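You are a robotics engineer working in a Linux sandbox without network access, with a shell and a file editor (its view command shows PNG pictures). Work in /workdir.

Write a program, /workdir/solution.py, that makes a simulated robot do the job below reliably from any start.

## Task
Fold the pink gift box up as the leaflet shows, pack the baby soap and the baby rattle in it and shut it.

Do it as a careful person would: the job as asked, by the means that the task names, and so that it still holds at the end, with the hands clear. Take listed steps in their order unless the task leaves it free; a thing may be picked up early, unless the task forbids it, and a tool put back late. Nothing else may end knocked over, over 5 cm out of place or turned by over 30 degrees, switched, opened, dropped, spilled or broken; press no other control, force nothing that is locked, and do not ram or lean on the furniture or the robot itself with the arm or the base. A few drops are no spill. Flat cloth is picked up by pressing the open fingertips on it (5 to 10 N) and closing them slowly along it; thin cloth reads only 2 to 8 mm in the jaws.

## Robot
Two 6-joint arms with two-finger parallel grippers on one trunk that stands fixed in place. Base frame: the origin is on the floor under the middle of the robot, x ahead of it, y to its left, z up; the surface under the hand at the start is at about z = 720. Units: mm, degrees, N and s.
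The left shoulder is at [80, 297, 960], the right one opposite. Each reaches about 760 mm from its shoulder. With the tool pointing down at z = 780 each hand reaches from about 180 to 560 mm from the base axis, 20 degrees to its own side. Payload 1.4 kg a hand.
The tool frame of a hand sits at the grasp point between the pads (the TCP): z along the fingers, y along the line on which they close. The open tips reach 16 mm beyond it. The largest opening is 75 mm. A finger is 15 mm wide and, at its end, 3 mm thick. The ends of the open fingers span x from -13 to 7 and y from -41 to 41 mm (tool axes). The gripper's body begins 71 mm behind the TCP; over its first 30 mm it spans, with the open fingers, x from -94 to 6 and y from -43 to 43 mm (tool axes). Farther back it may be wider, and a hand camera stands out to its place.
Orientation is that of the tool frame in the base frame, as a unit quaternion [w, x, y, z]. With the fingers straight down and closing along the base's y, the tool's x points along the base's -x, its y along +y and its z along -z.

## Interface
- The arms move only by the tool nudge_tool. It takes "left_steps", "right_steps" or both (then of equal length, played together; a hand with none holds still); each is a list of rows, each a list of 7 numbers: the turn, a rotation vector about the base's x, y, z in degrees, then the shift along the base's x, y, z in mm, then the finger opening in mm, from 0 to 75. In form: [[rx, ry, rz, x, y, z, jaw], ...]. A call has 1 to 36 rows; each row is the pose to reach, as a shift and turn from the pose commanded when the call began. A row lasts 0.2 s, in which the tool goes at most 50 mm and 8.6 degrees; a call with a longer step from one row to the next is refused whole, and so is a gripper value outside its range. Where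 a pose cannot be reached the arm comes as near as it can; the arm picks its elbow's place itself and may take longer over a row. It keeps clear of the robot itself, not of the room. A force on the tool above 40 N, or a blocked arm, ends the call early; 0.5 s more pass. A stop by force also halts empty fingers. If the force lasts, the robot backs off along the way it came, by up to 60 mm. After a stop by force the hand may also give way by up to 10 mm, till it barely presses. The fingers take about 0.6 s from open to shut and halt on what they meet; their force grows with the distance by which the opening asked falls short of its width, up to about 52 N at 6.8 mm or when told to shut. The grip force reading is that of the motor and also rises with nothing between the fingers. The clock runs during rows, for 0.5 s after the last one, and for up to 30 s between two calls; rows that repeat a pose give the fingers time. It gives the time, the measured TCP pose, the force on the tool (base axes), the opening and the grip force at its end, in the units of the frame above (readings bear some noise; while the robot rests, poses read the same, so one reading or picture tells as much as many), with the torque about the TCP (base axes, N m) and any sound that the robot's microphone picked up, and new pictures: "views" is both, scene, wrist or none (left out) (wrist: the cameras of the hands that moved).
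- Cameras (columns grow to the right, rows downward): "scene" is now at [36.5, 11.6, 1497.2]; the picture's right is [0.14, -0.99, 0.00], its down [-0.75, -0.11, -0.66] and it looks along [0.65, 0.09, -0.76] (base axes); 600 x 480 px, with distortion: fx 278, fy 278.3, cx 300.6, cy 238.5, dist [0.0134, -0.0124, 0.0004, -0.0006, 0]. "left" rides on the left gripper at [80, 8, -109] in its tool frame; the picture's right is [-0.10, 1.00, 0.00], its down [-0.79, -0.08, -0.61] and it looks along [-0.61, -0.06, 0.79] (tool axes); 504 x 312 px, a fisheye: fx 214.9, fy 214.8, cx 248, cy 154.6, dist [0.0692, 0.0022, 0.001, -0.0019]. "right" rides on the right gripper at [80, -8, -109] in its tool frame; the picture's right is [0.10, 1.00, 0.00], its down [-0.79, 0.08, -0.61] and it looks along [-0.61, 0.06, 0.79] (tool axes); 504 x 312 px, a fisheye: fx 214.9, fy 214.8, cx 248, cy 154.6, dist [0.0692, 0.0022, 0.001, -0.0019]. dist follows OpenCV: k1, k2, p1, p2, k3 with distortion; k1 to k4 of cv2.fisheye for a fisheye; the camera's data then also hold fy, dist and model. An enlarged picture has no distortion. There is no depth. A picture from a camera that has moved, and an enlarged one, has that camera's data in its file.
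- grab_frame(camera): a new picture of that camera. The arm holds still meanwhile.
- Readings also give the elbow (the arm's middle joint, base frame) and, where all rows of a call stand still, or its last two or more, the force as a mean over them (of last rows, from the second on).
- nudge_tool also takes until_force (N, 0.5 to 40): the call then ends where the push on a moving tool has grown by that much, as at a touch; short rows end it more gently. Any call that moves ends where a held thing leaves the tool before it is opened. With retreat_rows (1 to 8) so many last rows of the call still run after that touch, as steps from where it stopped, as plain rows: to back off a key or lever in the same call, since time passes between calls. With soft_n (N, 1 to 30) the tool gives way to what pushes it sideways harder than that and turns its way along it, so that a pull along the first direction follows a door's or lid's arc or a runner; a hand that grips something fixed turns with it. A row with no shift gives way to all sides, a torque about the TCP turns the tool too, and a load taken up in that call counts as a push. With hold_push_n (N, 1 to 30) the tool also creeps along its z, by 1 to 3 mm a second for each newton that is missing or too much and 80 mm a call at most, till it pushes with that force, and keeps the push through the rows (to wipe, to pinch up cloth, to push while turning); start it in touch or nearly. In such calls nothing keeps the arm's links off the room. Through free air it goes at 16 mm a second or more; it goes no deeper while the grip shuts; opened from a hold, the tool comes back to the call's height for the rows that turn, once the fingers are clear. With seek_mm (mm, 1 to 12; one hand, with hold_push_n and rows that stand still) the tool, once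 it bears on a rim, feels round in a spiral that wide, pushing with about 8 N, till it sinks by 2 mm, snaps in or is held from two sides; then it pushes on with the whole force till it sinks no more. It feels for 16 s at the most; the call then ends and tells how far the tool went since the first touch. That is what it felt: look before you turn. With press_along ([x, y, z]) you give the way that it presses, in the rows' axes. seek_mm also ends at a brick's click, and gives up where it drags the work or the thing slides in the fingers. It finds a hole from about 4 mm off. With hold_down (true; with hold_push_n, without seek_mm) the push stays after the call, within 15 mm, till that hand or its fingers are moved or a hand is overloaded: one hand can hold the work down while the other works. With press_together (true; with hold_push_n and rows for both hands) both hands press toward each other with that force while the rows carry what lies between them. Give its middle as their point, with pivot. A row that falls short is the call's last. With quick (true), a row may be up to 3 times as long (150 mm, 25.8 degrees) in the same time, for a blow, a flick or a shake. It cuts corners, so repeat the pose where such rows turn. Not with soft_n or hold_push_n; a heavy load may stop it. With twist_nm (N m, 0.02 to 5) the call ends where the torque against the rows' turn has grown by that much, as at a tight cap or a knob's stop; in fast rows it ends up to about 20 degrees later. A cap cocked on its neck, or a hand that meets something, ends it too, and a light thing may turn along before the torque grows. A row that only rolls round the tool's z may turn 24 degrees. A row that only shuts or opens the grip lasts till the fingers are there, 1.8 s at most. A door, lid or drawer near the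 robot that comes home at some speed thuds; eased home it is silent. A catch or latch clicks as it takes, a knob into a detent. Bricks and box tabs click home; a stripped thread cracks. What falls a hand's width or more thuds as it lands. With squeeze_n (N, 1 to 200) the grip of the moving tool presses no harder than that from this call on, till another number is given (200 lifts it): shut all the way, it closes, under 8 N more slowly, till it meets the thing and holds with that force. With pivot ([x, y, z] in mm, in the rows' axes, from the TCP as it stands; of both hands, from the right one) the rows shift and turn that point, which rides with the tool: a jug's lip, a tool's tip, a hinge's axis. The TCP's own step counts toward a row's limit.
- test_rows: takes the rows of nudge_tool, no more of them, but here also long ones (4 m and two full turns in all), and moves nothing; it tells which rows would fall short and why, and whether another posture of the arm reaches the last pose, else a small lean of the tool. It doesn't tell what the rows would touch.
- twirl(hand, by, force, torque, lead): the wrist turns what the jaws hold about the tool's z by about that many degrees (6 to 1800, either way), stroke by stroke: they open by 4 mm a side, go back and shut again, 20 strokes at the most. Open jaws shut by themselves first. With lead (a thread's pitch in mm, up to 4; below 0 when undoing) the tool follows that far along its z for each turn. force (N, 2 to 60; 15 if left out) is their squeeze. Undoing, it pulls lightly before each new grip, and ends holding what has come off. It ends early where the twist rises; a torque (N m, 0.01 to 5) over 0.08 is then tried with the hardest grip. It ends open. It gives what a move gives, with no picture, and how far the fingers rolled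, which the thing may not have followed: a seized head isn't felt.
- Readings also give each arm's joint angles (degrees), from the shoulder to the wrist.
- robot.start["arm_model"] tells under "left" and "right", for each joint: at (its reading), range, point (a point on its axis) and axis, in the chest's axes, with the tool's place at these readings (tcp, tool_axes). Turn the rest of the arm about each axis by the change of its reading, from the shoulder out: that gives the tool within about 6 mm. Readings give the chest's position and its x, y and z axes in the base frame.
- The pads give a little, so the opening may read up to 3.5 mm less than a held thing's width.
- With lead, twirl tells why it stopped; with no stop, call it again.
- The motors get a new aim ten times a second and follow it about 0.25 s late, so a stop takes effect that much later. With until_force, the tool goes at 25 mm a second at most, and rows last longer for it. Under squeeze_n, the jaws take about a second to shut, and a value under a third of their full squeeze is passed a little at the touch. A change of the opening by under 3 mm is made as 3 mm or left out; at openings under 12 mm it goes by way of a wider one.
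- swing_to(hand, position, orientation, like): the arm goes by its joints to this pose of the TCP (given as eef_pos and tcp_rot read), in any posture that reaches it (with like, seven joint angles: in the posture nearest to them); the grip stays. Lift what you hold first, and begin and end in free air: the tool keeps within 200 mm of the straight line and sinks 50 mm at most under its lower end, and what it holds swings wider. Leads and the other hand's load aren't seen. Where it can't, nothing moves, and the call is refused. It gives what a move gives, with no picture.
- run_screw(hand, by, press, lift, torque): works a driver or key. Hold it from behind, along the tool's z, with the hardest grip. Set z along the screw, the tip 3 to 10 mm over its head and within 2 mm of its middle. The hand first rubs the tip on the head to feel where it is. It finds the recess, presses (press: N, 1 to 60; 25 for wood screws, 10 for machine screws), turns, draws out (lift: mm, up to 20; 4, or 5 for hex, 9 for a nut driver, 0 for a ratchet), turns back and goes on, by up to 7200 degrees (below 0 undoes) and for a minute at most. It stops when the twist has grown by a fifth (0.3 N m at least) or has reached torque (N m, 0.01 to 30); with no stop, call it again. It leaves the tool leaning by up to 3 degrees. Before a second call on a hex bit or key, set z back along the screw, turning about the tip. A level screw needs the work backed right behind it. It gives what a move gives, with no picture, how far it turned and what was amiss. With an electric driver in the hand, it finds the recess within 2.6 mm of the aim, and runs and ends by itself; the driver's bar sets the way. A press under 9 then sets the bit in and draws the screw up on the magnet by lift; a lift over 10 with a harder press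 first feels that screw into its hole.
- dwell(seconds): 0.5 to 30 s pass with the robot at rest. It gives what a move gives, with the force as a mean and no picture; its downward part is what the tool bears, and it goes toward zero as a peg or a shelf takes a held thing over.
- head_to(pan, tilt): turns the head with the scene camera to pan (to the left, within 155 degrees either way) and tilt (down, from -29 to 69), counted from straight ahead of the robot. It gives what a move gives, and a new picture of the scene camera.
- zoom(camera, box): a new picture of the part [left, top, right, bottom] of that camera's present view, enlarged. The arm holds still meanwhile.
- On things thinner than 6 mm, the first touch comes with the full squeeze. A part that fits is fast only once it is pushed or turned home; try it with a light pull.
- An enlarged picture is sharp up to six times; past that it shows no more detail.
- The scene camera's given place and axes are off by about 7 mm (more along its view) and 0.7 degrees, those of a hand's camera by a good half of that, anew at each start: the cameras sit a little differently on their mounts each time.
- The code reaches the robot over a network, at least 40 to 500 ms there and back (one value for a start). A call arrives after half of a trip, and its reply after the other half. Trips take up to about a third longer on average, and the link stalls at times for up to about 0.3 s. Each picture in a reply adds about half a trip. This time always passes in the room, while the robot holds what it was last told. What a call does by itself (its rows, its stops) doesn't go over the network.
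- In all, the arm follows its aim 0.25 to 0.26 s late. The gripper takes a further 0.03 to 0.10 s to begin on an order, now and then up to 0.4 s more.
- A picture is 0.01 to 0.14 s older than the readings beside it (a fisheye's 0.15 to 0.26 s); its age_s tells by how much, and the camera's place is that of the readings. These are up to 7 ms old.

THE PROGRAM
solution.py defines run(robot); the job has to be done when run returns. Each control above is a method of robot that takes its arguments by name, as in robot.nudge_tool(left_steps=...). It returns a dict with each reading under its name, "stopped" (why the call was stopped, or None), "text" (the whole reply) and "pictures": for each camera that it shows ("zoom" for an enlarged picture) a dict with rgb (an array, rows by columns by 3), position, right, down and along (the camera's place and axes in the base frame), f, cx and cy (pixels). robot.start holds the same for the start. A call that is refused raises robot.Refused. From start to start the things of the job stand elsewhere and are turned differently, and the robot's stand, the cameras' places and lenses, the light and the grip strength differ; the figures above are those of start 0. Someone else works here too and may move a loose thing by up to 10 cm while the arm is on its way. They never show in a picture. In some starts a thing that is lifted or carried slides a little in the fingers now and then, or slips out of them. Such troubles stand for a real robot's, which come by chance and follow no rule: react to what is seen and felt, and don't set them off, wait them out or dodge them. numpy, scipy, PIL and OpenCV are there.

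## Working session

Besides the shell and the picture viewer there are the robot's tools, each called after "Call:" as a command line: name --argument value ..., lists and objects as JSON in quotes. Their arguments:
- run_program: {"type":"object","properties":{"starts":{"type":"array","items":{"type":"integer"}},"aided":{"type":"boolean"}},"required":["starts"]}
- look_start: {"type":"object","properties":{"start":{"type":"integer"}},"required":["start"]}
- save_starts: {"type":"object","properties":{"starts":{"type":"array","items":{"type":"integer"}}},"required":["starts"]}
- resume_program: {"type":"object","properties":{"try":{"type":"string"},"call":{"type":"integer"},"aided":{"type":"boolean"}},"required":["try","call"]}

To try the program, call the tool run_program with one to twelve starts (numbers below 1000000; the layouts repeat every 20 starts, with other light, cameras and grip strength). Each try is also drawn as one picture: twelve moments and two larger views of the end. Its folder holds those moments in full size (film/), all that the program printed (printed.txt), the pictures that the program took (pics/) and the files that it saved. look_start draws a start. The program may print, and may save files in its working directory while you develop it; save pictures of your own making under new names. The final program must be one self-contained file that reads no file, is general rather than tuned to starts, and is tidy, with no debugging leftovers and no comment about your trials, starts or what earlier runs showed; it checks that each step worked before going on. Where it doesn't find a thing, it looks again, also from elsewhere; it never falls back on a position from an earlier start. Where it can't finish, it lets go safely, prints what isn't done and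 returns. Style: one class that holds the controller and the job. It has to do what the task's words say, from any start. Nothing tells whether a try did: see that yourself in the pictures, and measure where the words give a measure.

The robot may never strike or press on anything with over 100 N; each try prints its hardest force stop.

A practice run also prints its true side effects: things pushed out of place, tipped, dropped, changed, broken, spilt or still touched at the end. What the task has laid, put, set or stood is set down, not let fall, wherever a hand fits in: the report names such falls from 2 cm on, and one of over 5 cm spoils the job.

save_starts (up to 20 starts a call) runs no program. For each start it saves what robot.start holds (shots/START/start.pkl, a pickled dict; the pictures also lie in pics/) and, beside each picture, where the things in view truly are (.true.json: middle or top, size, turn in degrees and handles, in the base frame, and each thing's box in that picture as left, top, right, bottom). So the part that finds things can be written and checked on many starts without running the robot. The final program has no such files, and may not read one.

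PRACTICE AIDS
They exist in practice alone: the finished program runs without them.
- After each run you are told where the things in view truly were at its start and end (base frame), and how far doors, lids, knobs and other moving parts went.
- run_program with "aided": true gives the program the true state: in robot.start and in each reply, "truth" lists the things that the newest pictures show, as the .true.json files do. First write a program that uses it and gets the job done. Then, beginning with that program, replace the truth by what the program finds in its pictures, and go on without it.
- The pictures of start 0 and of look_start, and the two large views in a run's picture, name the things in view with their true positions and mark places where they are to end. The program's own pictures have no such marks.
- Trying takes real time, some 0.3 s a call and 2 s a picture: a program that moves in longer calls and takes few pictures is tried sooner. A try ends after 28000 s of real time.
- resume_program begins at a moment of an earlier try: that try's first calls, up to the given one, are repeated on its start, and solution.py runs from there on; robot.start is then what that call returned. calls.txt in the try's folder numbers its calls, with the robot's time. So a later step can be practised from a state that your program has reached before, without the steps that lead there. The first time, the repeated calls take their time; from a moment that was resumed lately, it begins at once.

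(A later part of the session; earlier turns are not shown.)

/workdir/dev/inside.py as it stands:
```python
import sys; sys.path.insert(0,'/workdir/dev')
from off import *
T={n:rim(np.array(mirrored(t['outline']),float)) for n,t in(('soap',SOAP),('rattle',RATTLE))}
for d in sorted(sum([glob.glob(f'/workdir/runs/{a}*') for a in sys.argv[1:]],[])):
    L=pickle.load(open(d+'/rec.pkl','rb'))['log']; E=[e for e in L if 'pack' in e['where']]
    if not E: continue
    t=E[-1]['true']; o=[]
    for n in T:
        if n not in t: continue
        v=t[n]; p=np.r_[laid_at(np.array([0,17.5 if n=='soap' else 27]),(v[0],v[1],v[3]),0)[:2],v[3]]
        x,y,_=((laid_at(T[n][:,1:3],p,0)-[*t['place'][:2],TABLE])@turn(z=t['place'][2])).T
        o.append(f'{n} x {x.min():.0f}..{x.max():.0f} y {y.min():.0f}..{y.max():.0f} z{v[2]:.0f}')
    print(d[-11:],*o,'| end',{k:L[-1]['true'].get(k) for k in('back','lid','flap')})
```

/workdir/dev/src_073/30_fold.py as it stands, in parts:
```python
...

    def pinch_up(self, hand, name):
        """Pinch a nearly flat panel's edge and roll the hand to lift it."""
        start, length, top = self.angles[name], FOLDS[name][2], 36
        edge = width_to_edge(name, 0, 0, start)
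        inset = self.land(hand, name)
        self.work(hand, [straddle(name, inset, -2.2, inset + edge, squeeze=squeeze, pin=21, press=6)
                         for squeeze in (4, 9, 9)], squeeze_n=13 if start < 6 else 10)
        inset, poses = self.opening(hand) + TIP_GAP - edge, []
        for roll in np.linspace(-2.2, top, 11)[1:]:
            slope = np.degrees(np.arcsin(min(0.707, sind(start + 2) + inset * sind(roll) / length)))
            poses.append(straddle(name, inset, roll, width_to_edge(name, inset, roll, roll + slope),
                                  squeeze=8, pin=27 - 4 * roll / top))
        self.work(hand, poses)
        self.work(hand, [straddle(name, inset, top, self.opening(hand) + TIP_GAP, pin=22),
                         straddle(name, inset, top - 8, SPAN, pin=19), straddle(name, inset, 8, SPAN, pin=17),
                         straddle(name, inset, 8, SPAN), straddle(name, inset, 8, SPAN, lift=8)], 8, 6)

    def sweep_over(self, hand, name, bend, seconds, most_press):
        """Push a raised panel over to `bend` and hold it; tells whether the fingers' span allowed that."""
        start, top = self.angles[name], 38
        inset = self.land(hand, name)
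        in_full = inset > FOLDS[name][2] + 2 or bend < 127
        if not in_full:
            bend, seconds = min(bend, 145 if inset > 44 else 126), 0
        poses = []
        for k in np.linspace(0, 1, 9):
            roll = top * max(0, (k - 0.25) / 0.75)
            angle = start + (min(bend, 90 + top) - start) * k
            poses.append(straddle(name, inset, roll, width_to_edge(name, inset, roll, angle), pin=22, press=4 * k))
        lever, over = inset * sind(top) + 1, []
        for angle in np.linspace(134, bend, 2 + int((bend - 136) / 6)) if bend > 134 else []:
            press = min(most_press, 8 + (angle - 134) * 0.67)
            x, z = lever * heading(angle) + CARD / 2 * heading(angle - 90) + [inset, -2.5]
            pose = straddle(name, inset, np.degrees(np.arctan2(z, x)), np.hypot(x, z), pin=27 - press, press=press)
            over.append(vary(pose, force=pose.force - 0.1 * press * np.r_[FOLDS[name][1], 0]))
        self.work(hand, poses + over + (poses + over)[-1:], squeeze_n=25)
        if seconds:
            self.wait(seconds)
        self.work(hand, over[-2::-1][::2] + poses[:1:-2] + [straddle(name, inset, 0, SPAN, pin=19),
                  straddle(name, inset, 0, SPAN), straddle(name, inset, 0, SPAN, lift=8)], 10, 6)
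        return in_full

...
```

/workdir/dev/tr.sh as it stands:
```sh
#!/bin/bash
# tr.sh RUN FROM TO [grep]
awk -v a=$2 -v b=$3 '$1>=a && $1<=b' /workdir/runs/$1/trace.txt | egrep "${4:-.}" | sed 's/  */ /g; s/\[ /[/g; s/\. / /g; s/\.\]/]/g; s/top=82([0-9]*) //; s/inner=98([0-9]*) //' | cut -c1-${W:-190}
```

Call:
run_program --starts '[154,54,53,51,55,44]' --aided true

```text
start 154: the program ran to its end; ended at 1403 s after 832 calls; force stops 0; side effects: none; picture: runs/075_start154/film.png
truly, at the start (base frame, mm): pink gift box middle [388.0, -97.0, 721.0], turned -147.0 degrees; baby soap middle [516.0, 106.0, 729.0], turned 102.0 degrees; pink gift box inside top [389.0, -99.0, 723.0], turned -147.0 degrees; baby rattle middle [541.0, -440.0, 729.0], turned 20.0 degrees; right pink door pivot pin middle [458.0, 600.0, 866.0], slid to -0.0 (shut 0.0, open 8.0); pink gift box right lid wing middle [402.0, -307.0, 721.0], turned to 0.0 degrees (shut 90.0, open 0.0); pink gift box right back ear middle [343.0, -236.0, 721.0], turned to 0.0 degrees (shut 90.0, open 0.0); pink gift box lid middle [486.0, -250.0, 721.0], turned to -0.0 degrees (shut 90.0, open 0.0); pink gift box lid flap middle [531.0, -320.0, 721.0], turned to 0.0 degrees (shut 90.0, open 0.0); pink gift box back wall middle [439.0, -176.0, 721.0], turned to -0.0 degrees (shut 90.0, open 0.0); pink gift box right side middle [293.0, -159.0, 721.0], turned to -0.0 degrees (shut 90.0, open 0.0); pink gift box left lid wing middle [573.0, -197.0, 721.0], turned to 0.0 degrees (shut 90.0, open 0.0); pink gift box left back ear middle [533.0, -114.0, 721.0], turned to 0.0 degrees (shut 90.0, open 0.0); loose right pink cabinet door middle [642.0, 627.0, 855.0], turned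 132.0 degrees; gift box leaflet middle [714.0, -309.0, 853.0], turned -92.0 degrees; screwdriver middle [668.0, 351.0, 733.0], turned 42.0 degrees
truly, at the end (base frame, mm): pink gift box middle [383.0, 28.0, 721.0], turned -179.0 degrees; pink gift box wall top middle [383.0, 91.0, 774.0], turned to 93.6 degrees (shut 90.0, open 0.0); pink gift box right front ear middle [326.0, 90.0, 747.0], turned to 89.6 degrees (shut 90.0, open 0.0); screwdriver middle [630.0, -568.0, 731.0], turned 84.0 degrees; pink gift box front wall middle [383.0, 95.0, 748.0], turned to 89.5 degrees (shut 90.0, open 0.0); pink gift box inner wall middle [383.0, 87.0, 748.0], turned to 85.6 degrees (shut 90.0, open 0.0); pink gift box lid flap middle [383.0, 83.0, 749.0], turned to 85.7 degrees (shut 90.0, open 0.0); loose right pink cabinet door middle [642.0, 627.0, 855.0], turned 132.0 degrees; screwdriver middle [668.0, 351.0, 733.0], turned 42.0 degrees; pink gift box right back ear middle [328.0, -36.0, 747.0], turned to 89.5 degrees (shut 90.0, open 0.0); pink gift box back wall middle [384.0, -40.0, 748.0], turned to 87.7 degrees (shut 90.0, open 0.0); pink gift box right side middle [298.0, 27.0, 748.0], turned to 91.4 degrees (shut 90.0, open 0.0); pink gift box right lid wing middle [301.0, 22.0, 753.0], turned to 89.9 degrees (shut 90.0, open 0.0); pink gift box lid middle [384.0, 21.0, 773.0], turned to 94.1 degrees (shut 90.0, open 0.0)
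truly, parts that move: right pink door pivot pin slides from 0 (shut) to 8 (open) mm: -0 at the start, -0 to -0 on the way, -0 at the end; pink gift box right lid wing turns from 90 (shut) to 0 (open) degrees: 0 at the start, 0 to 153.9 on the way, 89.9 at the end; pink gift box right back ear turns from 90 (shut) to 0 (open) degrees: 0 at the start, -70.3 to 169.3 on the way, 89.5 at the end; pink gift box lid turns from 90 (shut) to 0 (open) degrees: -0 at the start, -0.1 to 94.1 on the way, 94.1 at the end; pink gift box lid flap turns from 90 (shut) to 0 (open) degrees: 0 at the start, 0 to 115.2 on the way, 85.7 at the end; pink gift box back wall turns from 90 (shut) to 0 (open) degrees: -0 at the start, -1.1 to 90.5 on the way, 87.7 at the end; pink gift box right side turns from 90 (shut) to 0 (open) degrees: -0 at the start, -0 to 158.4 on the way, 91.4 at the end; pink gift box left lid wing turns from 90 (shut) to 0 (open) degrees: 0 at the start, 0 to 162.8 on the way, 94.6 at the end
NOTE 256 379.7 stopped in row 20 (left hand): the held thing left the tool; the commanded pose is now the ['stopped in row 20 (left hand): the held thing left the tool; the commanded pose is now the measured one']
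NOTE 317 500.9 stopped in row 20 (left hand): the arm was blocked (hand on something outside); the comman ['stopped in row 20 (left hand): the arm was blocked (hand on something outside); the commanded pose is now the measured one']
NOTE 543 881.9  ['heard: click, click']
Trouble in the step "pack the things": the baby rattle is not between the fingers
   at call 751
The box is folded, packed and shut.

start 54: the program ran to its end; ended at 1377 s after 825 calls; force stops 0; side effects: none; picture: runs/075_start54/film.png
truly, at the start (base frame, mm): pink gift box middle [388.0, -97.0, 721.0], turned -147.0 degrees; baby soap middle [516.0, 106.0, 729.0], turned 102.0 degrees; pink gift box inside top [389.0, -99.0, 723.0], turned -147.0 degrees; baby rattle middle [541.0, -440.0, 729.0], turned 20.0 degrees; right pink door pivot pin middle [458.0, 600.0, 866.0], slid to -0.0 (shut 0.0, open 8.0); loose right pink cabinet door middle [642.0, 627.0, 855.0], turned 132.0 degrees; screwdriver middle [668.0, 351.0, 733.0], turned 42.0 degrees; cabinet top panel middle [284.0, -915.0, 740.0], turned -94.0 degrees; pink gift box right lid wing middle [402.0, -307.0, 721.0], turned to 0.0 degrees (shut 90.0, open 0.0); screwdriver middle [630.0, -568.0, 731.0], turned 84.0 degrees; loose left teal cabinet door middle [694.0, 610.0, 750.0], turned 117.0 degrees; loose right teal cabinet door middle [711.0, 637.0, 776.0], turned 116.0 degrees; pink gift box right back ear middle [343.0, -236.0, 721.0], turned to 0.0 degrees (shut 90.0, open 0.0); loose left pink cabinet door middle [736.0, 640.0, 802.0], turned 117.0 degrees; pink gift box lid flap middle [531.0, -320.0, 721.0], turned to 0.0 degrees (shut 90.0, open 0.0)
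truly, at the end (base frame, mm): pink gift box middle [376.0, 36.0, 721.0], turned -180.0 degrees; pink gift box wall top middle [375.0, 100.0, 774.0], turned to 90.7 degrees (shut 90.0, open 0.0); pink gift box right front ear middle [318.0, 100.0, 748.0], turned to 89.6 degrees (shut 90.0, open 0.0); pink gift box front wall middle [375.0, 103.0, 748.0], turned to 89.5 degrees (shut 90.0, open 0.0); pink gift box inner wall middle [375.0, 96.0, 748.0], turned to 88.5 degrees (shut 90.0, open 0.0); pink gift box lid flap middle [375.0, 92.0, 748.0], turned to 85.5 degrees (shut 90.0, open 0.0); screwdriver middle [630.0, -568.0, 731.0], turned 84.0 degrees; loose right pink cabinet door middle [642.0, 627.0, 855.0], turned 132.0 degrees; screwdriver middle [668.0, 351.0, 733.0], turned 42.0 degrees; pink gift box right side middle [289.0, 36.0, 748.0], turned to 90.4 degrees (shut 90.0, open 0.0); pink gift box right lid wing middle [293.0, 31.0, 753.0], turned to 88.6 degrees (shut 90.0, open 0.0); pink gift box lid middle [376.0, 29.0, 772.0], turned to 94.3 degrees (shut 90.0, open 0.0); pink gift box right back ear middle [319.0, -27.0, 748.0], turned to 89.5 degrees (shut 90.0, open 0.0); pink gift box back wall middle [376.0, -31.0, 748.0], turned to 87.7 degrees (shut 90.0, open 0.0)
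truly, parts that move: right pink door pivot pin slides from 0 (shut) to 8 (open) mm: -0 at the start, -0 to -0 on the way, -0 at the end; pink gift box right lid wing turns from 90 (shut) to 0 (open) degrees: 0 at the start, 0 to 152 on the way, 88.6 at the end; pink gift box right back ear turns from 90 (shut) to 0 (open) degrees: 0 at the start, -60.1 to 171.7 on the way, 89.5 at the end; pink gift box lid flap turns from 90 (shut) to 0 (open) degrees: 0 at the start, 0 to 114.9 on the way, 85.5 at the end; pink gift box inner wall turns from 90 (shut) to 0 (open) degrees: -0 at the start, -0 to 110.3 on the way, 88.5 at the end; pink gift box lid turns from 90 (shut) to 0 (open) degrees: -0 at the start, -0.1 to 94.3 on the way, 94.3 at the end; pink gift box right side turns from 90 (shut) to 0 (open) degrees: -0 at the start, -0 to 155.4 on the way, 90.4 at the end; pink gift box back wall turns from 90 (shut) to 0 (open) degrees: -0 at the start, -1.1 to 90.5 on the way, 87.7 at the end
NOTE 256 376.0 stopped in row 20 (left hand): the held thing left the tool; the commanded pose is now the ['stopped in row 20 (left hand): the held thing left the tool; the commanded pose is now the measured one']
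NOTE 302 461.8 stopped in row 17 (left hand): the arm was blocked (hand on something outside); the comman ['stopped in row 17 (left hand): the arm was blocked (hand on something outside); the commanded pose is now the measured one']
NOTE 303 463.7 stopped in row 4 (left hand): the arm was blocked (hand on something outside); the command ['stopped in row 4 (left hand): the arm was blocked (hand on something outside); the commanded pose is now the measured one']
NOTE 516 811.3 stopped in row 8 (left hand): the held thing left the tool; the commanded pose is now the  ['stopped in row 8 (left hand): the held thing left the tool; the commanded pose is now the measured one']
NOTE 536 859.8  ['heard: click, click']
NOTE 606 989.3 stopped in row 10 (right hand): the arm was blocked (hand on something outside); the comma ['stopped in row 10 (right hand): the arm was blocked (hand on something outside); the commanded pose is now the measured one']
NOTE 607 991.0 stopped in row 3 (right hand): the arm was blocked (hand on something outside); the comman ['stopped in row 3 (right hand): the arm was blocked (hand on something outside); the commanded pose is now the measured one']
The box is folded, packed and shut.

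start 53: the program ran to its end; ended at 1489 s after 849 calls; force stops 0; side effects: none; picture: runs/075_start53/film.png
truly, at the start (base frame, mm): pink gift box middle [467.0, -39.0, 721.0], turned 151.0 degrees; baby soap middle [633.0, 181.0, 729.0], turned 73.0 degrees; pink gift box inside top [466.0, -40.0, 723.0], turned 151.0 degrees; baby rattle middle [644.0, -381.0, 729.0], turned 114.0 degrees; pink gift box lid flap middle [339.0, -271.0, 721.0], turned to 0.0 degrees (shut 90.0, open 0.0); pink gift box lid middle [380.0, -198.0, 721.0], turned to -0.0 degrees (shut 90.0, open 0.0); pink gift box left lid wing middle [467.0, -249.0, 721.0], turned to 0.0 degrees (shut 90.0, open 0.0); pink gift box right lid wing middle [289.0, -151.0, 721.0], turned to 0.0 degrees (shut 90.0, open 0.0); pink gift box right front ear middle [412.0, 97.0, 721.0], turned to -0.0 degrees (shut 90.0, open 0.0)
truly, at the end (base frame, mm): pink gift box middle [374.0, 42.0, 721.0], turned 180.0 degrees; pink gift box wall top middle [374.0, 105.0, 774.0], turned to 91.9 degrees (shut 90.0, open 0.0); pink gift box right front ear middle [317.0, 105.0, 748.0], turned to 89.6 degrees (shut 90.0, open 0.0); pink gift box front wall middle [374.0, 109.0, 748.0], turned to 89.5 degrees (shut 90.0, open 0.0); pink gift box inner wall middle [374.0, 102.0, 748.0], turned to 87.4 degrees (shut 90.0, open 0.0); pink gift box lid flap middle [374.0, 97.0, 749.0], turned to 85.8 degrees (shut 90.0, open 0.0); pink gift box right side middle [287.0, 42.0, 748.0], turned to 90.0 degrees (shut 90.0, open 0.0); pink gift box right lid wing middle [292.0, 38.0, 753.0], turned to 91.4 degrees (shut 90.0, open 0.0); pink gift box lid middle [374.0, 35.0, 773.0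], turned to 93.9 degrees (shut 90.0, open 0.0); pink gift box right back ear middle [317.0, -21.0, 748.0], turned to 89.5 degrees (shut 90.0, open 0.0); pink gift box back wall middle [374.0, -26.0, 748.0], turned to 87.7 degrees (shut 90.0, open 0.0)
truly, parts that move: pink gift box lid flap turns from 90 (shut) to 0 (open) degrees: 0 at the start, 0 to 111.8 on the way, 85.8 at the end; pink gift box lid turns from 90 (shut) to 0 (open) degrees: -0 at the start, -0.1 to 94 on the way, 93.9 at the end; pink gift box left lid wing turns from 90 (shut) to 0 (open) degrees: 0 at the start, 0 to 161.4 on the way, 93 at the end; pink gift box right lid wing turns from 90 (shut) to 0 (open) degrees: 0 at the start, 0 to 156.6 on the way, 91.4 at the end; pink gift box right front ear turns from 90 (shut) to 0 (open) degrees: -0 at the start, -53.4 to 172 on the way, 89.6 at the end; pink gift box back wall turns from 90 (shut) to 0 (open) degrees: -0 at the start, -1.2 to 90.5 on the way, 87.7 at the end; pink gift box left back ear turns from 90 (shut) to 0 (open) degrees: 0 at the start, -60.3 to 161.1 on the way, 89.5 at the end; pink gift box right back ear turns from 90 (shut) to 0 (open) degrees: 0 at the start, -53.4 to 169.4 on the way, 89.5 at the end
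NOTE 518 866.4 stopped in row 2 (left hand): the held thing left the tool; the commanded pose is now the  ['stopped in row 2 (left hand): the held thing left the tool; the commanded pose is now the measured one']
NOTE 540 924.6  ['heard: click, click']
The box is folded, packed and shut.

start 51: the program ran to its end; ended at 1445 s after 820 calls; force stops 0; side effects: none; picture: runs/075_start51/film.png
truly, at the start (base frame, mm): pink gift box middle [388.0, -67.0, 721.0], turned -165.0 degrees; baby soap middle [601.0, 162.0, 729.0], turned -83.0 degrees; pink gift box inside top [388.0, -69.0, 723.0], turned -165.0 degrees; baby rattle middle [565.0, -427.0, 729.0], turned 126.0 degrees; pink gift box right back ear middle [303.0, -186.0, 721.0], turned to 0.0 degrees (shut 90.0, open 0.0); pink gift box right lid wing middle [338.0, -272.0, 721.0], turned to 0.0 degrees (shut 90.0, open 0.0); pink gift box back wall middle [412.0, -157.0, 721.0], turned to -0.0 degrees (shut 90.0, open 0.0); pink gift box lid middle [436.0, -242.0, 721.0], turned to -0.0 degrees (shut 90.0, open 0.0); pink gift box right side middle [279.0, -97.0, 721.0], turned to -0.0 degrees (shut 90.0, open 0.0); pink gift box lid flap middle [458.0, -322.0, 721.0], turned to 0.0 degrees (shut 90.0, open 0.0); pink gift box left lid wing middle [535.0, -218.0, 721.0], turned to 0.0 degrees (shut 90.0, open 0.0); pink gift box left back ear middle [521.0, -127.0, 721.0], turned to 0.0 degrees (shut 90.0, open 0.0); pink gift box right front ear middle [254.0, -8.0, 721.0], turned to -0.0 degrees (shut 90.0, open 0.0); right pink door pivot pin middle [508.0, 599.0, 866.0], slid to -0.0 (shut 0.0, open 8.0); pink gift box front wall middle [363.0, 23.0, 721.0], turned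 to -0.0 degrees (shut 90.0, open 0.0); pink gift box left side middle [497.0, -37.0, 721.0], turned to -0.0 degrees (shut 90.0, open 0.0)
truly, at the end (base frame, mm): pink gift box middle [377.0, 38.0, 721.0], turned -180.0 degrees; pink gift box wall top middle [377.0, 102.0, 774.0], turned to 92.8 degrees (shut 90.0, open 0.0); pink gift box front wall middle [377.0, 105.0, 748.0], turned to 89.5 degrees (shut 90.0, open 0.0); pink gift box inner wall middle [377.0, 98.0, 748.0], turned to 86.4 degrees (shut 90.0, open 0.0); pink gift box lid flap middle [377.0, 93.0, 749.0], turned to 86.0 degrees (shut 90.0, open 0.0); screwdriver middle [680.0, -569.0, 731.0], turned 84.0 degrees; pink gift box right side middle [291.0, 38.0, 748.0], turned to 90.8 degrees (shut 90.0, open 0.0); pink gift box right lid wing middle [295.0, 33.0, 753.0], turned to 88.9 degrees (shut 90.0, open 0.0); pink gift box lid middle [377.0, 31.0, 773.0], turned to 93.7 degrees (shut 90.0, open 0.0); pink gift box right back ear middle [321.0, -26.0, 748.0], turned to 89.5 degrees (shut 90.0, open 0.0); pink gift box back wall middle [378.0, -30.0, 748.0], turned to 87.7 degrees (shut 90.0, open 0.0)
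truly, parts that move: pink gift box right back ear turns from 90 (shut) to 0 (open) degrees: 0 at the start, -54.1 to 170.8 on the way, 89.5 at the end; pink gift box right lid wing turns from 90 (shut) to 0 (open) degrees: 0 at the start, 0 to 152.3 on the way, 88.9 at the end; pink gift box back wall turns from 90 (shut) to 0 (open) degrees: -0 at the start, -1.3 to 90.5 on the way, 87.7 at the end; pink gift box lid turns from 90 (shut) to 0 (open) degrees: -0 at the start, -0.2 to 93.7 on the way, 93.7 at the end; pink gift box right side turns from 90 (shut) to 0 (open) degrees: -0 at the start, -0 to 153.5 on the way, 90.8 at the end; pink gift box lid flap turns from 90 (shut) to 0 (open) degrees: 0 at the start, 0 to 115.8 on the way, 86 at the end; pink gift box left lid wing turns from 90 (shut) to 0 (open) degrees: 0 at the start, 0 to 162.7 on the way, 94.7 at the end; pink gift box left back ear turns from 90 (shut) to 0 (open) degrees: 0 at the start, -59.2 to 157.6 on the way, 89.5 at the end
NOTE 273 445.6 stopped in row 10 (left hand): the arm was blocked (hand on something outside); the comman ['stopped in row 10 (left hand): the arm was blocked (hand on something outside); the commanded pose is now the measured one']
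NOTE 274 447.4 stopped in row 3 (left hand): the arm was blocked (hand on something outside); the command ['stopped in row 3 (left hand): the arm was blocked (hand on something outside); the commanded pose is now the measured one']
NOTE 472 799.4 stopped in row 8 (left hand): the held thing left the tool; the commanded pose is now the  ['stopped in row 8 (left hand): the held thing left the tool; the commanded pose is now the measured one']
NOTE 496 860.6  ['heard: click, click']
NOTE 566 994.8 stopped in row 10 (right hand): the arm was blocked (hand on something outside); the comma ['stopped in row 10 (right hand): the arm was blocked (hand on something outside); the commanded pose is now the measured one']
NOTE 567 996.6 stopped in row 3 (right hand): the arm was blocked (hand on something outside); the comman ['stopped in row 3 (right hand): the arm was blocked (hand on something outside); the commanded pose is now the measured one']
NOTE 581 1021.5 stopped in row 10 (right hand): the arm was blocked (hand on something outside); the comma ['stopped in row 10 (right hand): the arm was blocked (hand on something outside); the commanded pose is now the measured one']
NOTE 582 1023.3 stopped in row 3 (right hand): the arm was blocked (hand on something outside); the comman ['stopped in row 3 (right hand): the arm was blocked (hand on something outside); the commanded pose is now the measured one']
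The box is folded, packed and shut.

start 55: the program ran to its end; ended at 1491 s after 857 calls; force stops 0; side effects: none; picture: runs/075_start55/film.png
truly, at the start (base frame, mm): pink gift box middle [365.0, 31.0, 721.0], turned -155.0 degrees; baby soap middle [562.0, 244.0, 729.0], turned -156.0 degrees; pink gift box inside top [365.0, 30.0, 723.0], turned -155.0 degrees; baby rattle middle [603.0, -325.0, 729.0], turned 7.0 degrees; cabinet top panel middle [334.0, -765.0, 740.0], turned -94.0 degrees; screwdriver middle [680.0, -419.0, 731.0], turned 84.0 degrees; pink gift box inner wall middle [299.0, 169.0, 721.0], turned to -0.0 degrees (shut 90.0, open 0.0); pink gift box right lid wing middle [352.0, -179.0, 721.0], turned to 0.0 degrees (shut 90.0, open 0.0); pink gift box lid flap middle [479.0, -208.0, 721.0], turned to 0.0 degrees (shut 90.0, open 0.0); pink gift box wall top middle [312.0, 143.0, 721.0], turned to -0.0 degrees (shut 90.0, open 0.0); pink gift box left front ear middle [427.0, 164.0, 721.0], turned to -0.0 degrees (shut 90.0, open 0.0); pink gift box front wall middle [325.0, 116.0, 721.0], turned to -0.0 degrees (shut 90.0, open 0.0)
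truly, at the end (base frame, mm): pink gift box middle [374.0, 33.0, 721.0], turned 180.0 degrees; pink gift box wall top middle [374.0, 96.0, 775.0], turned to 89.6 degrees (shut 90.0, open 0.0); pink gift box right front ear middle [318.0, 97.0, 747.0], turned to 89.6 degrees (shut 90.0, open 0.0); pink gift box front wall middle [374.0, 99.0, 748.0], turned to 89.5 degrees (shut 90.0, open 0.0); pink gift box inner wall middle [374.0, 92.0, 748.0], turned to 89.6 degrees (shut 90.0, open 0.0); pink gift box lid flap middle [374.0, 88.0, 749.0], turned to 85.9 degrees (shut 90.0, open 0.0); cabinet top panel middle [334.0, -765.0, 740.0], turned -94.0 degrees; screwdriver middle [680.0, -419.0, 731.0], turned 84.0 degrees; pink gift box right side middle [288.0, 33.0, 748.0], turned to 91.4 degrees (shut 90.0, open 0.0); pink gift box right back ear middle [317.0, -30.0, 747.0], turned to 89.5 degrees (shut 90.0, open 0.0); pink gift box right lid wing middle [292.0, 29.0, 753.0], turned to 91.2 degrees (shut 90.0, open 0.0); pink gift box back wall middle [373.0, -35.0, 748.0], turned to 87.7 degrees (shut 90.0, open 0.0); pink gift box lid middle [374.0, 26.0, 773.0], turned to 93.9 degrees (shut 90.0, open 0.0)
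truly, parts that move: pink gift box inner wall turns from 90 (shut) to 0 (open) degrees: -0 at the start, -0 to 109.8 on the way, 89.6 at the end; pink gift box right lid wing turns from 90 (shut) to 0 (open) degrees: 0 at the start, 0 to 156.7 on the way, 91.2 at the end; pink gift box lid flap turns from 90 (shut) to 0 (open) degrees: 0 at the start, 0 to 111.9 on the way, 85.9 at the end; pink gift box wall top turns from 90 (shut) to 0 (open) degrees: -0 at the start, -0.1 to 93.3 on the way, 89.6 at the end; pink gift box left front ear turns from 90 (shut) to 0 (open) degrees: -0 at the start, -67.1 to 163.4 on the way, 89.6 at the end; pink gift box front wall turns from 90 (shut) to 0 (open) degrees: -0 at the start, -0.1 to 90.6 on the way, 89.5 at the end; pink gift box right front ear turns from 90 (shut) to 0 (open) degrees: -0 at the start, -71.7 to 171.5 on the way, 89.6 at the end; pink gift box left side turns from 90 (shut) to 0 (open) degrees: -0 at the start, -0 to 157.5 on the way, 89.8 at the end
NOTE 320 527.8 stopped in row 17 (left hand): the arm was blocked (hand on something outside); the comman ['stopped in row 17 (left hand): the arm was blocked (hand on something outside); the commanded pose is now the measured one']
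NOTE 334 549.5 stopped in row 20 (left hand): the arm was blocked (hand on something outside); the comman ['stopped in row 20 (left hand): the arm was blocked (hand on something outside); the commanded pose is now the measured one']
NOTE 560 948.5  ['heard: click, click']
NOTE 628 1085.5 stopped in row 10 (right hand): the arm was blocked (hand on something outside); the comma ['stopped in row 10 (right hand): the arm was blocked (hand on something outside); the commanded pose is now the measured one']
NOTE 629 1087.2 stopped in row 3 (right hand): the arm was blocked (hand on something outside); the comman ['stopped in row 3 (right hand): the arm was blocked (hand on something outside); the commanded pose is now the measured one']
Trouble in the step "pack the things": the baby soap is not between the fingers
   at call 748
The box is folded, packed and shut.

start 44: the program ran to its end; ended at 1638 s after 909 calls; force stops 2, the hardest at 45 N; side effects: none; picture: runs/075_start44/film.png
truly, at the start (base frame, mm): pink gift box middle [277.0, -57.0, 721.0], turned 143.0 degrees; baby soap middle [494.0, 169.0, 729.0], turned 52.0 degrees; pink gift box inside top [276.0, -58.0, 723.0], turned 143.0 degrees; baby rattle middle [413.0, -407.0, 729.0], turned 72.0 degrees; right pink door handle screw middle [441.0, 633.0, 884.0], turned to 0.0 degrees (shut 0.0, open 720.0); right pink door pivot pin middle [408.0, 649.0, 866.0], slid to -0.0 (shut 0.0, open 8.0); pink gift box left back ear middle [312.0, -199.0, 721.0], turned to 0.0 degrees (shut 90.0, open 0.0); pink gift box back wall middle [221.0, -132.0, 721.0], turned to -0.0 degrees (shut 90.0, open 0.0); pink gift box left lid wing middle [248.0, -265.0, 721.0], turned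 to 0.0 degrees (shut 90.0, open 0.0); pink gift box left side middle [368.0, -125.0, 721.0], turned to -0.0 degrees (shut 90.0, open 0.0); screwdriver middle [618.0, 401.0, 733.0], turned 42.0 degrees; pink gift box lid middle [168.0, -202.0, 721.0], turned to -0.0 degrees (shut 90.0, open 0.0); loose right pink cabinet door middle [592.0, 677.0, 855.0], turned 132.0 degrees; pink gift box lid flap middle [118.0, -269.0, 721.0], turned to 0.0 degrees (shut 90.0, open 0.0); pink gift box right back ear middle [131.0, -63.0, 721.0], turned to 0.0 degrees (shut 90.0, open 0.0); pink gift box left front ear middle [423.0, -51.0, 721.0], turned to -0.0 degrees (shut 90.0, open 0.0)
truly, at the end (base frame, mm): pink gift box middle [376.0, 43.0, 721.0], turned -180.0 degrees; screwdriver middle [580.0, -519.0, 731.0], turned 84.0 degrees; pink gift box wall top middle [375.0, 106.0, 775.0], turned to 90.0 degrees (shut 90.0, open 0.0); screwdriver middle [618.0, 401.0, 733.0], turned 42.0 degrees; pink gift box front wall middle [375.0, 110.0, 748.0], turned to 89.5 degrees (shut 90.0, open 0.0); pink gift box inner wall middle [375.0, 102.0, 748.0], turned to 89.2 degrees (shut 90.0, open 0.0); pink gift box lid flap middle [375.0, 98.0, 748.0], turned to 85.6 degrees (shut 90.0, open 0.0); gift box leaflet middle [626.0, -252.0, 853.0], turned -98.0 degrees; loose right pink cabinet door middle [592.0, 677.0, 855.0], turned 132.0 degrees; pink gift box right side middle [290.0, 42.0, 748.0], turned to 91.3 degrees (shut 90.0, open 0.0); pink gift box right lid wing middle [294.0, 38.0, 753.0], turned to 91.5 degrees (shut 90.0, open 0.0); pink gift box lid middle [376.0, 36.0, 772.0], turned to 94.1 degrees (shut 90.0, open 0.0); pink gift box right back ear middle [319.0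, -21.0, 747.0], turned to 89.5 degrees (shut 90.0, open 0.0); pink gift box back wall middle [376.0, -25.0, 748.0], turned to 87.7 degrees (shut 90.0, open 0.0)
truly, parts that move: right pink door handle screw turns from 0 (shut) to 720 (open) degrees: 0 at the start, 0 to 0 on the way, 0 at the end; right pink door pivot pin slides from 0 (shut) to 8 (open) mm: -0 at the start, -0 to -0 on the way, -0 at the end; pink gift box left back ear turns from 90 (shut) to 0 (open) degrees: 0 at the start, -66.6 to 159 on the way, 89.5 at the end; pink gift box back wall turns from 90 (shut) to 0 (open) degrees: -0 at the start, -1.1 to 90.5 on the way, 87.7 at the end; pink gift box left lid wing turns from 90 (shut) to 0 (open) degrees: 0 at the start, 0 to 163 on the way, 94.7 at the end; pink gift box left side turns from 90 (shut) to 0 (open) degrees: -0 at the start, -0 to 157.4 on the way, 89.7 at the end; pink gift box lid turns from 90 (shut) to 0 (open) degrees: -0 at the start, -0.1 to 94.2 on the way, 94.1 at the end; pink gift box lid flap turns from 90 (shut) to 0 (open) degrees: 0 at the start, 0 to 112 on the way, 85.6 at the end
NOTE 258 412.0 stopped in row 10 (left hand): the held thing left the tool; the commanded pose is now the ['stopped in row 10 (left hand): the held thing left the tool; the commanded pose is now the measured one']
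NOTE 260 416.0 stopped in row 11 (left hand): the force on the tool passed its limit at 40 N (the reading ['stopped in row 11 (left hand): the force on the tool passed its limit at 40 N (the readings are from after the stop); the commanded pose is now the me']
Trouble in the step "fold up the sides": stopped in row 11 (left hand): the force on the tool passed its limit at 40 N (the readings are from after the stop); the commanded pose is now the measured one
   at call 260
NOTE 319 537.2 stopped in row 6 (left hand): the force on the tool passed its limit at 45 N (the readings ['stopped in row 6 (left hand): the force on the tool passed its limit at 45 N (the readings are from after the stop); the commanded pose is now the mea']
Trouble in the step "fold up the sides": stopped in row 6 (left hand): the force on the tool passed its limit at 45 N (the readings are from after the stop); the commanded pose is now the measured one
   at call 319
NOTE 400 673.4 stopped in row 17 (left hand): the arm was blocked (hand on something outside); the comman ['stopped in row 17 (left hand): the arm was blocked (hand on something outside); the commanded pose is now the measured one']
NOTE 414 696.1 stopped in row 20 (left hand): the arm was blocked (hand on something outside); the comman ['stopped in row 20 (left hand): the arm was blocked (hand on something outside); the commanded pose is now the measured one']
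NOTE 622 1063.5 stopped in row 2 (left hand): the held thing left the tool; the commanded pose is now the  ['stopped in row 2 (left hand): the held thing left the tool; the commanded pose is now the measured one']
NOTE 641 1114.0  ['heard: click, click']
The box is folded, packed and shut.
```

```bash
cd /workdir; python3 dev/inside.py 075; W=170 dev/tr.sh 075_start154 738 790 'PLAN|FIND.*rattle|pick_up|put_down|touch_down|TROUBLE'; echo; W=170 dev/tr.sh 075_start55 735 785 'PLAN|FIND.*soap|pick_up|put_down|touch_down|TROUBLE'
```

```text
75_start154 soap x -63..-11 y -36..41 z732 rattle x 5..60 y -51..48 z732 | end {'back': 87.7, 'lid': 94.1, 'flap': 85.7}
075_start44 soap x -65..-13 y -38..38 z732 rattle x 4..60 y -47..53 z732 | end {'back': 87.7, 'lid': 94.1, 'flap': 85.6}
075_start51 soap x -64..-12 y -43..35 z732 rattle x 3..62 y -43..56 z732 | end {'back': 87.7, 'lid': 93.7, 'flap': 86.0}
075_start53 soap x -62..-10 y -38..38 z732 rattle x 1..60 y -46..53 z732 | end {'back': 87.7, 'lid': 93.9, 'flap': 85.8}
075_start54 soap x -66..-14 y -41..37 z732 rattle x 7..60 y -47..53 z732 | end {'back': 87.7, 'lid': 94.3, 'flap': 85.5}
075_start55 soap x -61..-9 y -42..34 z732 rattle x 4..63 y -42..57 z732 | end {'back': 87.7, 'lid': 93.9, 'flap': 85.9}
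739 FIND locate:1364 baby rattle scene True [533 -412 21] err [1.2 2.6 1 ] true [541 -440 729 20 0]
740 PLAN baby rattle 0 16 3 2 (14, [-0.37, 0.0, -0.93], [-0.37, 0.15, -0.92], array([345.6, -2 , 160.9]), array([0 , 0 , 185.2]))
744 FIND look_closer:1463 baby rattle right False [533 -412 21] err true [541 -440 729 20 0]
745 1251 pick_up:1468 r [-180 480 64][-132 497 64] j50 g0 F[-2 0 2] [383 28 -179] 
746 1252 touch_down:1444 r [-178 480 29][-130 498 29] j50 g0 F[0 0 1] [383 28 -179] 
747 1254 touch_down:1448 r [-182 478 10][-134 495 11] j50 g0 F[8 -1 1] [383 28 -179] 
748 1255 touch_down:1449 r [-179 478 2][-132 495 3] j49 g0 F[2 0 13] [383 28 -179] 
749 1256 pick_up:1472 r [-180 477 2][-132 494 2] j50 g0 F[5 0 0] [383 28 -179] 
750 1260 pick_up:1473 r [-157 485 2][-156 486 3] j0 g21 F[-2 2 -2] [383 28 -179] 
751 1261 pick_up:1474 r [-157 486 3][-156 486 3] j0 g21 F[-3 0 -2] [383 28 -179] 
751 TROUBLE RuntimeError('the baby rattle is not between the fingers') ['pack:1720', 'carry:1513', 'pick_up:1475', 'check_grip:1483']
762 FIND locate:1364 baby rattle scene True [487 -373 27] err [0.8 1.7 1 ] true [498 -399 729 26 0]
763 PLAN baby rattle 0 16 3 2 (52, [0.0, 0.0, -1.0], [0.0, 0.0, -1.0], array([345.6, -2 , 160.9]), array([0 , 0 , 185.3]))
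767 FIND look_closer:1463 baby rattle right True [488 -372 26] err [1.8 2.7 0 ] true [498 -399 729 26 0]
768 1286 pick_up:1468 r [-129 407 61][-54 394 62] j74 g0 F[0 1 2] [383 28 -179] 
769 1287 touch_down:1444 r [-133 408 25][-58 395 25] j74 g0 F[-1 1 2] [383 28 -179] 
770 1289 touch_down:1448 r [-133 407 7][-59 394 7] j74 g0 F[0 0 1] [383 28 -179] 
771 1290 touch_down:1449 r [-131 407 1][-57 394 2] j74 g0 F[2 0 12] [383 28 -179] 
772 1291 pick_up:1472 r [-131 405 0][-57 392 1] j74 g0 F[0 1 -1] [383 28 -179] 
773 1294 pick_up:1473 r [-118 403 1][-67 394 2] j51 g16 F[1 0 0] [383 28 -179] 
774 1296 pick_up:1474 r [-118 403 1][-66 394 2] j51 g16 F[1 0 -1] [383 28 -179] 
775 1297 pick_up:1477 r [-121 403 16][-70 394 16] j51 g16 F[-2 1 -3] [383 28 -179] 
776 1301 pick_up:1478 r [-124 404 183][-73 395 183] j51 g16 F[0 1 -3] [383 28 -179] 
777 1308 put_down:1487 r [56 7 187][26 50 187] j51 g16 F[6 6 -3] [383 28 -179] 
778 1312 touch_down:1444 r [58 9 28][29 52 28] j51 g16 F[-1 0 1] [383 28 -179] 
779 1313 touch_down:1448 r [54 6 9][24 49 9] j51 g16 F[4 4 2] [383 28 -179] 
780 1314 touch_down:1449 r [53 5 4][23 48 4] j51 g15 F[-2 -2 9] [383 28 -179] 
781 1316 put_down:1490 r [55 4 4][25 47 4] j51 g16 F[2 0 2] [383 28 -179] 
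782 1318 put_down:1492 r [57 0 4][20 53 4] j64 g0 F[-1 -1 0] [383 28 -179] 
783 1319 put_down:1493 r [58 1 24][21 54 24] j64 g0 F[1 0 -3] [383 28 -179] 
784 1322 put_down:1494 r [55 0 182][18 53 182] j64 g0 F[3 1 -1] [383 28 -179] 
790 FIND locate:1364 baby rattle scene True [351.6 1 161 ] err [3.5 -0.2 -2 ] true [356 27 732 163 0]

735 FIND locate:1364 baby soap scene True [424.5 392 -88 ] err [-3 -2 2] true [410 394 729 -90 0]
737 PLAN baby soap 0 16 3 2 (50, [-0.17, 0.0, -0.98], [-0.17, 0.15, -0.97], array([406.8, 13.9, 179.6]), array([0 , 0 , 76.8]))
741 FIND look_closer:1463 baby soap left True [424.5 390 -91 ] err [-3 -4 -1] true [410 394 729 -90 0]
742 1299 pick_up:1468 l [-26 -395 60][-26 -319 61] j75 g0 F[4 1 1] [374 33 180] 
743 1301 touch_down:1444 l [-30 -396 25][-29 -320 26] j75 g0 F[0 0 2] [374 33 180] 
744 1302 touch_down:1448 l [-35 -397 8][-34 -321 8] j75 g0 F[4 0 2] [374 33 180] 
745 1304 touch_down:1449 l [-33 -397 0][-32 -321 0] j75 g0 F[-2 1 12] [374 33 180] 
746 1305 pick_up:1472 l [-32 -396 1][-31 -320 1] j75 g0 F[-1 0 0] [374 33 180] 
747 1310 pick_up:1473 l [-33 -357 1][-33 -356 1] j0 g44 F[-3 -1 -2] [374 33 180] 
748 1312 pick_up:1474 l [-33 -357 1][-33 -356 1] j0 g44 F[-2 -1 -2] [374 33 180] 
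748 TROUBLE RuntimeError('the baby soap is not between the fingers') ['pack:1720', 'carry:1513', 'pick_up:1475', 'check_grip:1483']
758 FIND locate:1364 baby soap scene True [353.5 371 -90 ] err [-2 -2.7 1 ] true [338 374 729 -91 0]
760 PLAN baby soap 0 16 3 2 (50, [-0.17, 0.0, -0.98], [-0.17, 0.15, -0.97], array([406.8, 13.9, 179.6]), array([0 , 0 , 76.8]))
764 FIND look_closer:1463 baby soap left True [353.5 370 -91 ] err [-2 -3.7 0 ] true [338 374 729 -91 0]
765 1331 pick_up:1468 l [47 -376 61][47 -299 62] j75 g0 F[1 -1 2] [374 33 180] 
766 1332 touch_down:1444 l [46 -375 25][46 -299 26] j75 g0 F[0 -1 1] [374 33 180] 
767 1334 touch_down:1448 l [33 -378 8][33 -302 8] j75 g0 F[4 0 2] [374 33 180] 
768 1335 touch_down:1449 l [36 -378 0][37 -302 0] j75 g0 F[-1 -1 15] [374 33 180] 
769 1336 pick_up:1472 l [35 -376 2][36 -300 2] j75 g0 F[-3 -1 -2] [374 33 180] 
770 1339 pick_up:1473 l [35 -364 2][36 -313 3] j50 g9 F[-2 -2 0] [374 33 180] 
771 1341 pick_up:1474 l [35 -364 2][36 -313 3] j50 g10 F[-1 -1 0] [374 33 180] 
772 1342 pick_up:1477 l [31 -364 16][32 -313 16] j50 g10 F[1 0 -4] [374 33 180] 
773 1344 pick_up:1478 l [36 -364 80][37 -313 80] j50 g9 F[0 2 -2] [374 33 180] 
774 1347 put_down:1487 l [-56 0 86][-6 2 78] j50 g10 F[5 -3 -1] [374 33 180] 
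775 1349 touch_down:1444 l [-56 -2 36][-5 -1 28] j50 g10 F[1 0 2] [374 33 180] 
776 1351 touch_down:1448 l [-62 -1 19][-11 0 11] j50 g10 F[4 -3 1] [374 33 180] 
777 1352 touch_down:1449 l [-60 0 11][-9 1 4] j50 g10 F[-1 1 8] [374 33 180] 
778 1353 put_down:1490 l [-61 -2 11][-10 -1 4] j50 g9 F[0 1 6] [374 33 180] 
779 1356 put_down:1492 l [-71 -2 14][-9 0 4] j62 g0 F[-2 0 5] [374 33 180] 
780 1357 put_down:1493 l [-72 -2 33][-9 0 23] j62 g0 F[0 1 -3] [374 33 180] 
781 1359 put_down:1494 l [-70 -2 89][-8 0 78] j62 g0 F[-1 -1 -2] [374 33 180] 
```

```bash
cd /workdir && W=190 dev/tr.sh 075_start44 236 345 'LOOK|TROUBLE|pinch_up|sweep_over' | sed 's/pinch_up/pu/; s/sweep_over/so/'
```

```text
238 LOOK fold_up:1100 [1] err [-1.8 -1.9 -0.1] inner=13(12) 
241 LOOK fold_sides:1641 [1] err [-1.8 -2 -0.1] 
246 LOOK fold_up:1090 [1] err [-1.8 -1.9 -0.1] 
249 390 pu:1047 l [73 -48 1][141 -48 -1] j67 g15 F[3 1 28] [382 48 179] sR=0.8 
250 392 pu:1054 l [77 -50 5][125 -49 40] j58 g5 F[2 -1 24] [383 48 179] sR=45.3 
251 396 pu:1055 l [73 -45 10][148 -45 21] j75 g0 F[0 0 -3] [384 47 179] sR=17.7 
254 LOOK fold_up:1100 [1] err [-1.3 -1.3 -0.4] sR=18(18) 
257 408 pu:1047 l [71 -49 1][139 -49 -1] j67 g13 F[3 2 28] [384 47 179] 
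259 413 pu:1054 l [81 -51 5][121 -50 36] j49 g3 F[0 1 22] [390 46 178] sR=53.1 
260 416 pu:1055 l [68 -48 4][144 -48 13] j75 g0 F[1 0 3] [390 46 178] sR=22.7 
260 TROUBLE RuntimeError('stopped in row 11 (left hand): the force on the tool passed its limit at 40 N (the readings are from after the stop); the commanded pose is now the measured one') [
270 LOOK fold_sides:1641 [1] err [-1.5 -1.7 0.2] sR=23(23) 
272 LOOK fold_sides:1641 [1] err [-1.6 -1.7 0.2] 
277 LOOK fold_up:1090 [1] err [-1.5 -1.7 0.2] 
280 445 pu:1047 l [72 -48 1][137 -48 0] j64 g12 F[1 1 28] [390 46 178] sR=23.7 
281 448 pu:1054 l [80 -50 6][119 -50 35] j48 g5 F[3 -1 23] [391 46 178] sR=68.9 
282 452 pu:1055 l [73 -44 11][148 -44 22] j75 g0 F[0 0 -1] [394 45 178] sR=32.6 
285 LOOK fold_up:1100 [1] err [-1.7 -1.6 -0.1] sR=32(33) 
288 462 so:1077 l [69 -52 5][86 -51 20] j21 g0 F[5 -2 27] [393 45 178] sR=122 
289 466 so:1080 l [62 -46 9][137 -46 10] j75 g0 F[0 0 -2] [393 45 178] sR=62 
292 LOOK fold_up:1100 [1] err [-1.9 -1.8 0.1] sR=62(62) 
295 476 so:1077 l [48 -49 6][70 -49 22] j26 g2 F[-1 2 23] [392 45 178] eBR=-8.1 sR=138.9 eFR=-8.1 
296 480 so:1080 l [42 -46 9][118 -46 9] j75 g0 F[0 0 -2] [392 45 178] eBR=-1.3 sR=71.4 eFR=-1.3 
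299 LOOK fold_up:1100 [1] err [-1.1 -1.9 0.1] sR=71(71) eFR=3(-1) eBR=4(-1) 
302 491 so:1077 l [39 -51 6][65 -50 25] j31 g1 F[-3 3 23] [392 45 178] eBR=-10.6 sR=140 eFR=-10.6 
303 495 so:1080 l [34 -46 8][111 -46 9] j75 g0 F[0 -1 -3] [392 45 178] eBR=-0.6 sR=76 eFR=-0.6 
306 LOOK fold_up:1100 [1] err [-1.6 -1.9 0.1] sR=76(76) eFR=-0(-1) eBR=-0(-1) 
309 506 so:1077 l [44 -51 6][68 -50 20] j27 g5 F[-3 2 24] [391 45 178] eBR=-23.2 sR=145.2 eFR=-23.2 
310 513 so:1079 [391 45 178] eBR=-27.9 sR=146.6 eFR=-27.9 
311 517 so:1080 l [31 -45 9][107 -45 10] j75 g0 F[1 0 -3] [392 45 178] eBR=-11.8 sR=86.7 eFR=-11.8 
314 LOOK fold_up:1100 [1] err [-2.1 -2 0.1] sR=86(87) eFR=-12(-12) eBR=-13(-12) 
317 528 so:1077 l [33 -49 7][60 -48 21] j29 g6 F[-3 1 25] [390 45 178] eBR=-33.9 sR=150.6 eFR=-33.7 
318 535 so:1079 [390 45 178] eBR=-65.9 sR=157.1 eFR=-65.9 
319 537 so:1080 l [28 -47 4][70 -46 36] j51 g0 F[6 -5 3] [390 44 178] eBR=-35 sR=121.4 eFR=-35 
319 TROUBLE RuntimeError('stopped in row 6 (left hand): the force on the tool passed its limit at 45 N (the readings are from after the stop); the commanded pose is now the measured one') ['
331 LOOK fold_sides:1641 [0, 1] err [-1.5 -1.3 -0.2] sR=92(104) eFR=-34(-35) eBR=-36(-35) 
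333 LOOK fold_sides:1641 [1] err [-1.6 -1.5 -0.2] sR=92(104) 
335 LOOK fold_sides:1641 [1] err [-1.6 -1.4 -0.2] sR=92(104) 
339 LOOK hold:974 [1] err [-1.8 -1.4 -0.1] 
```

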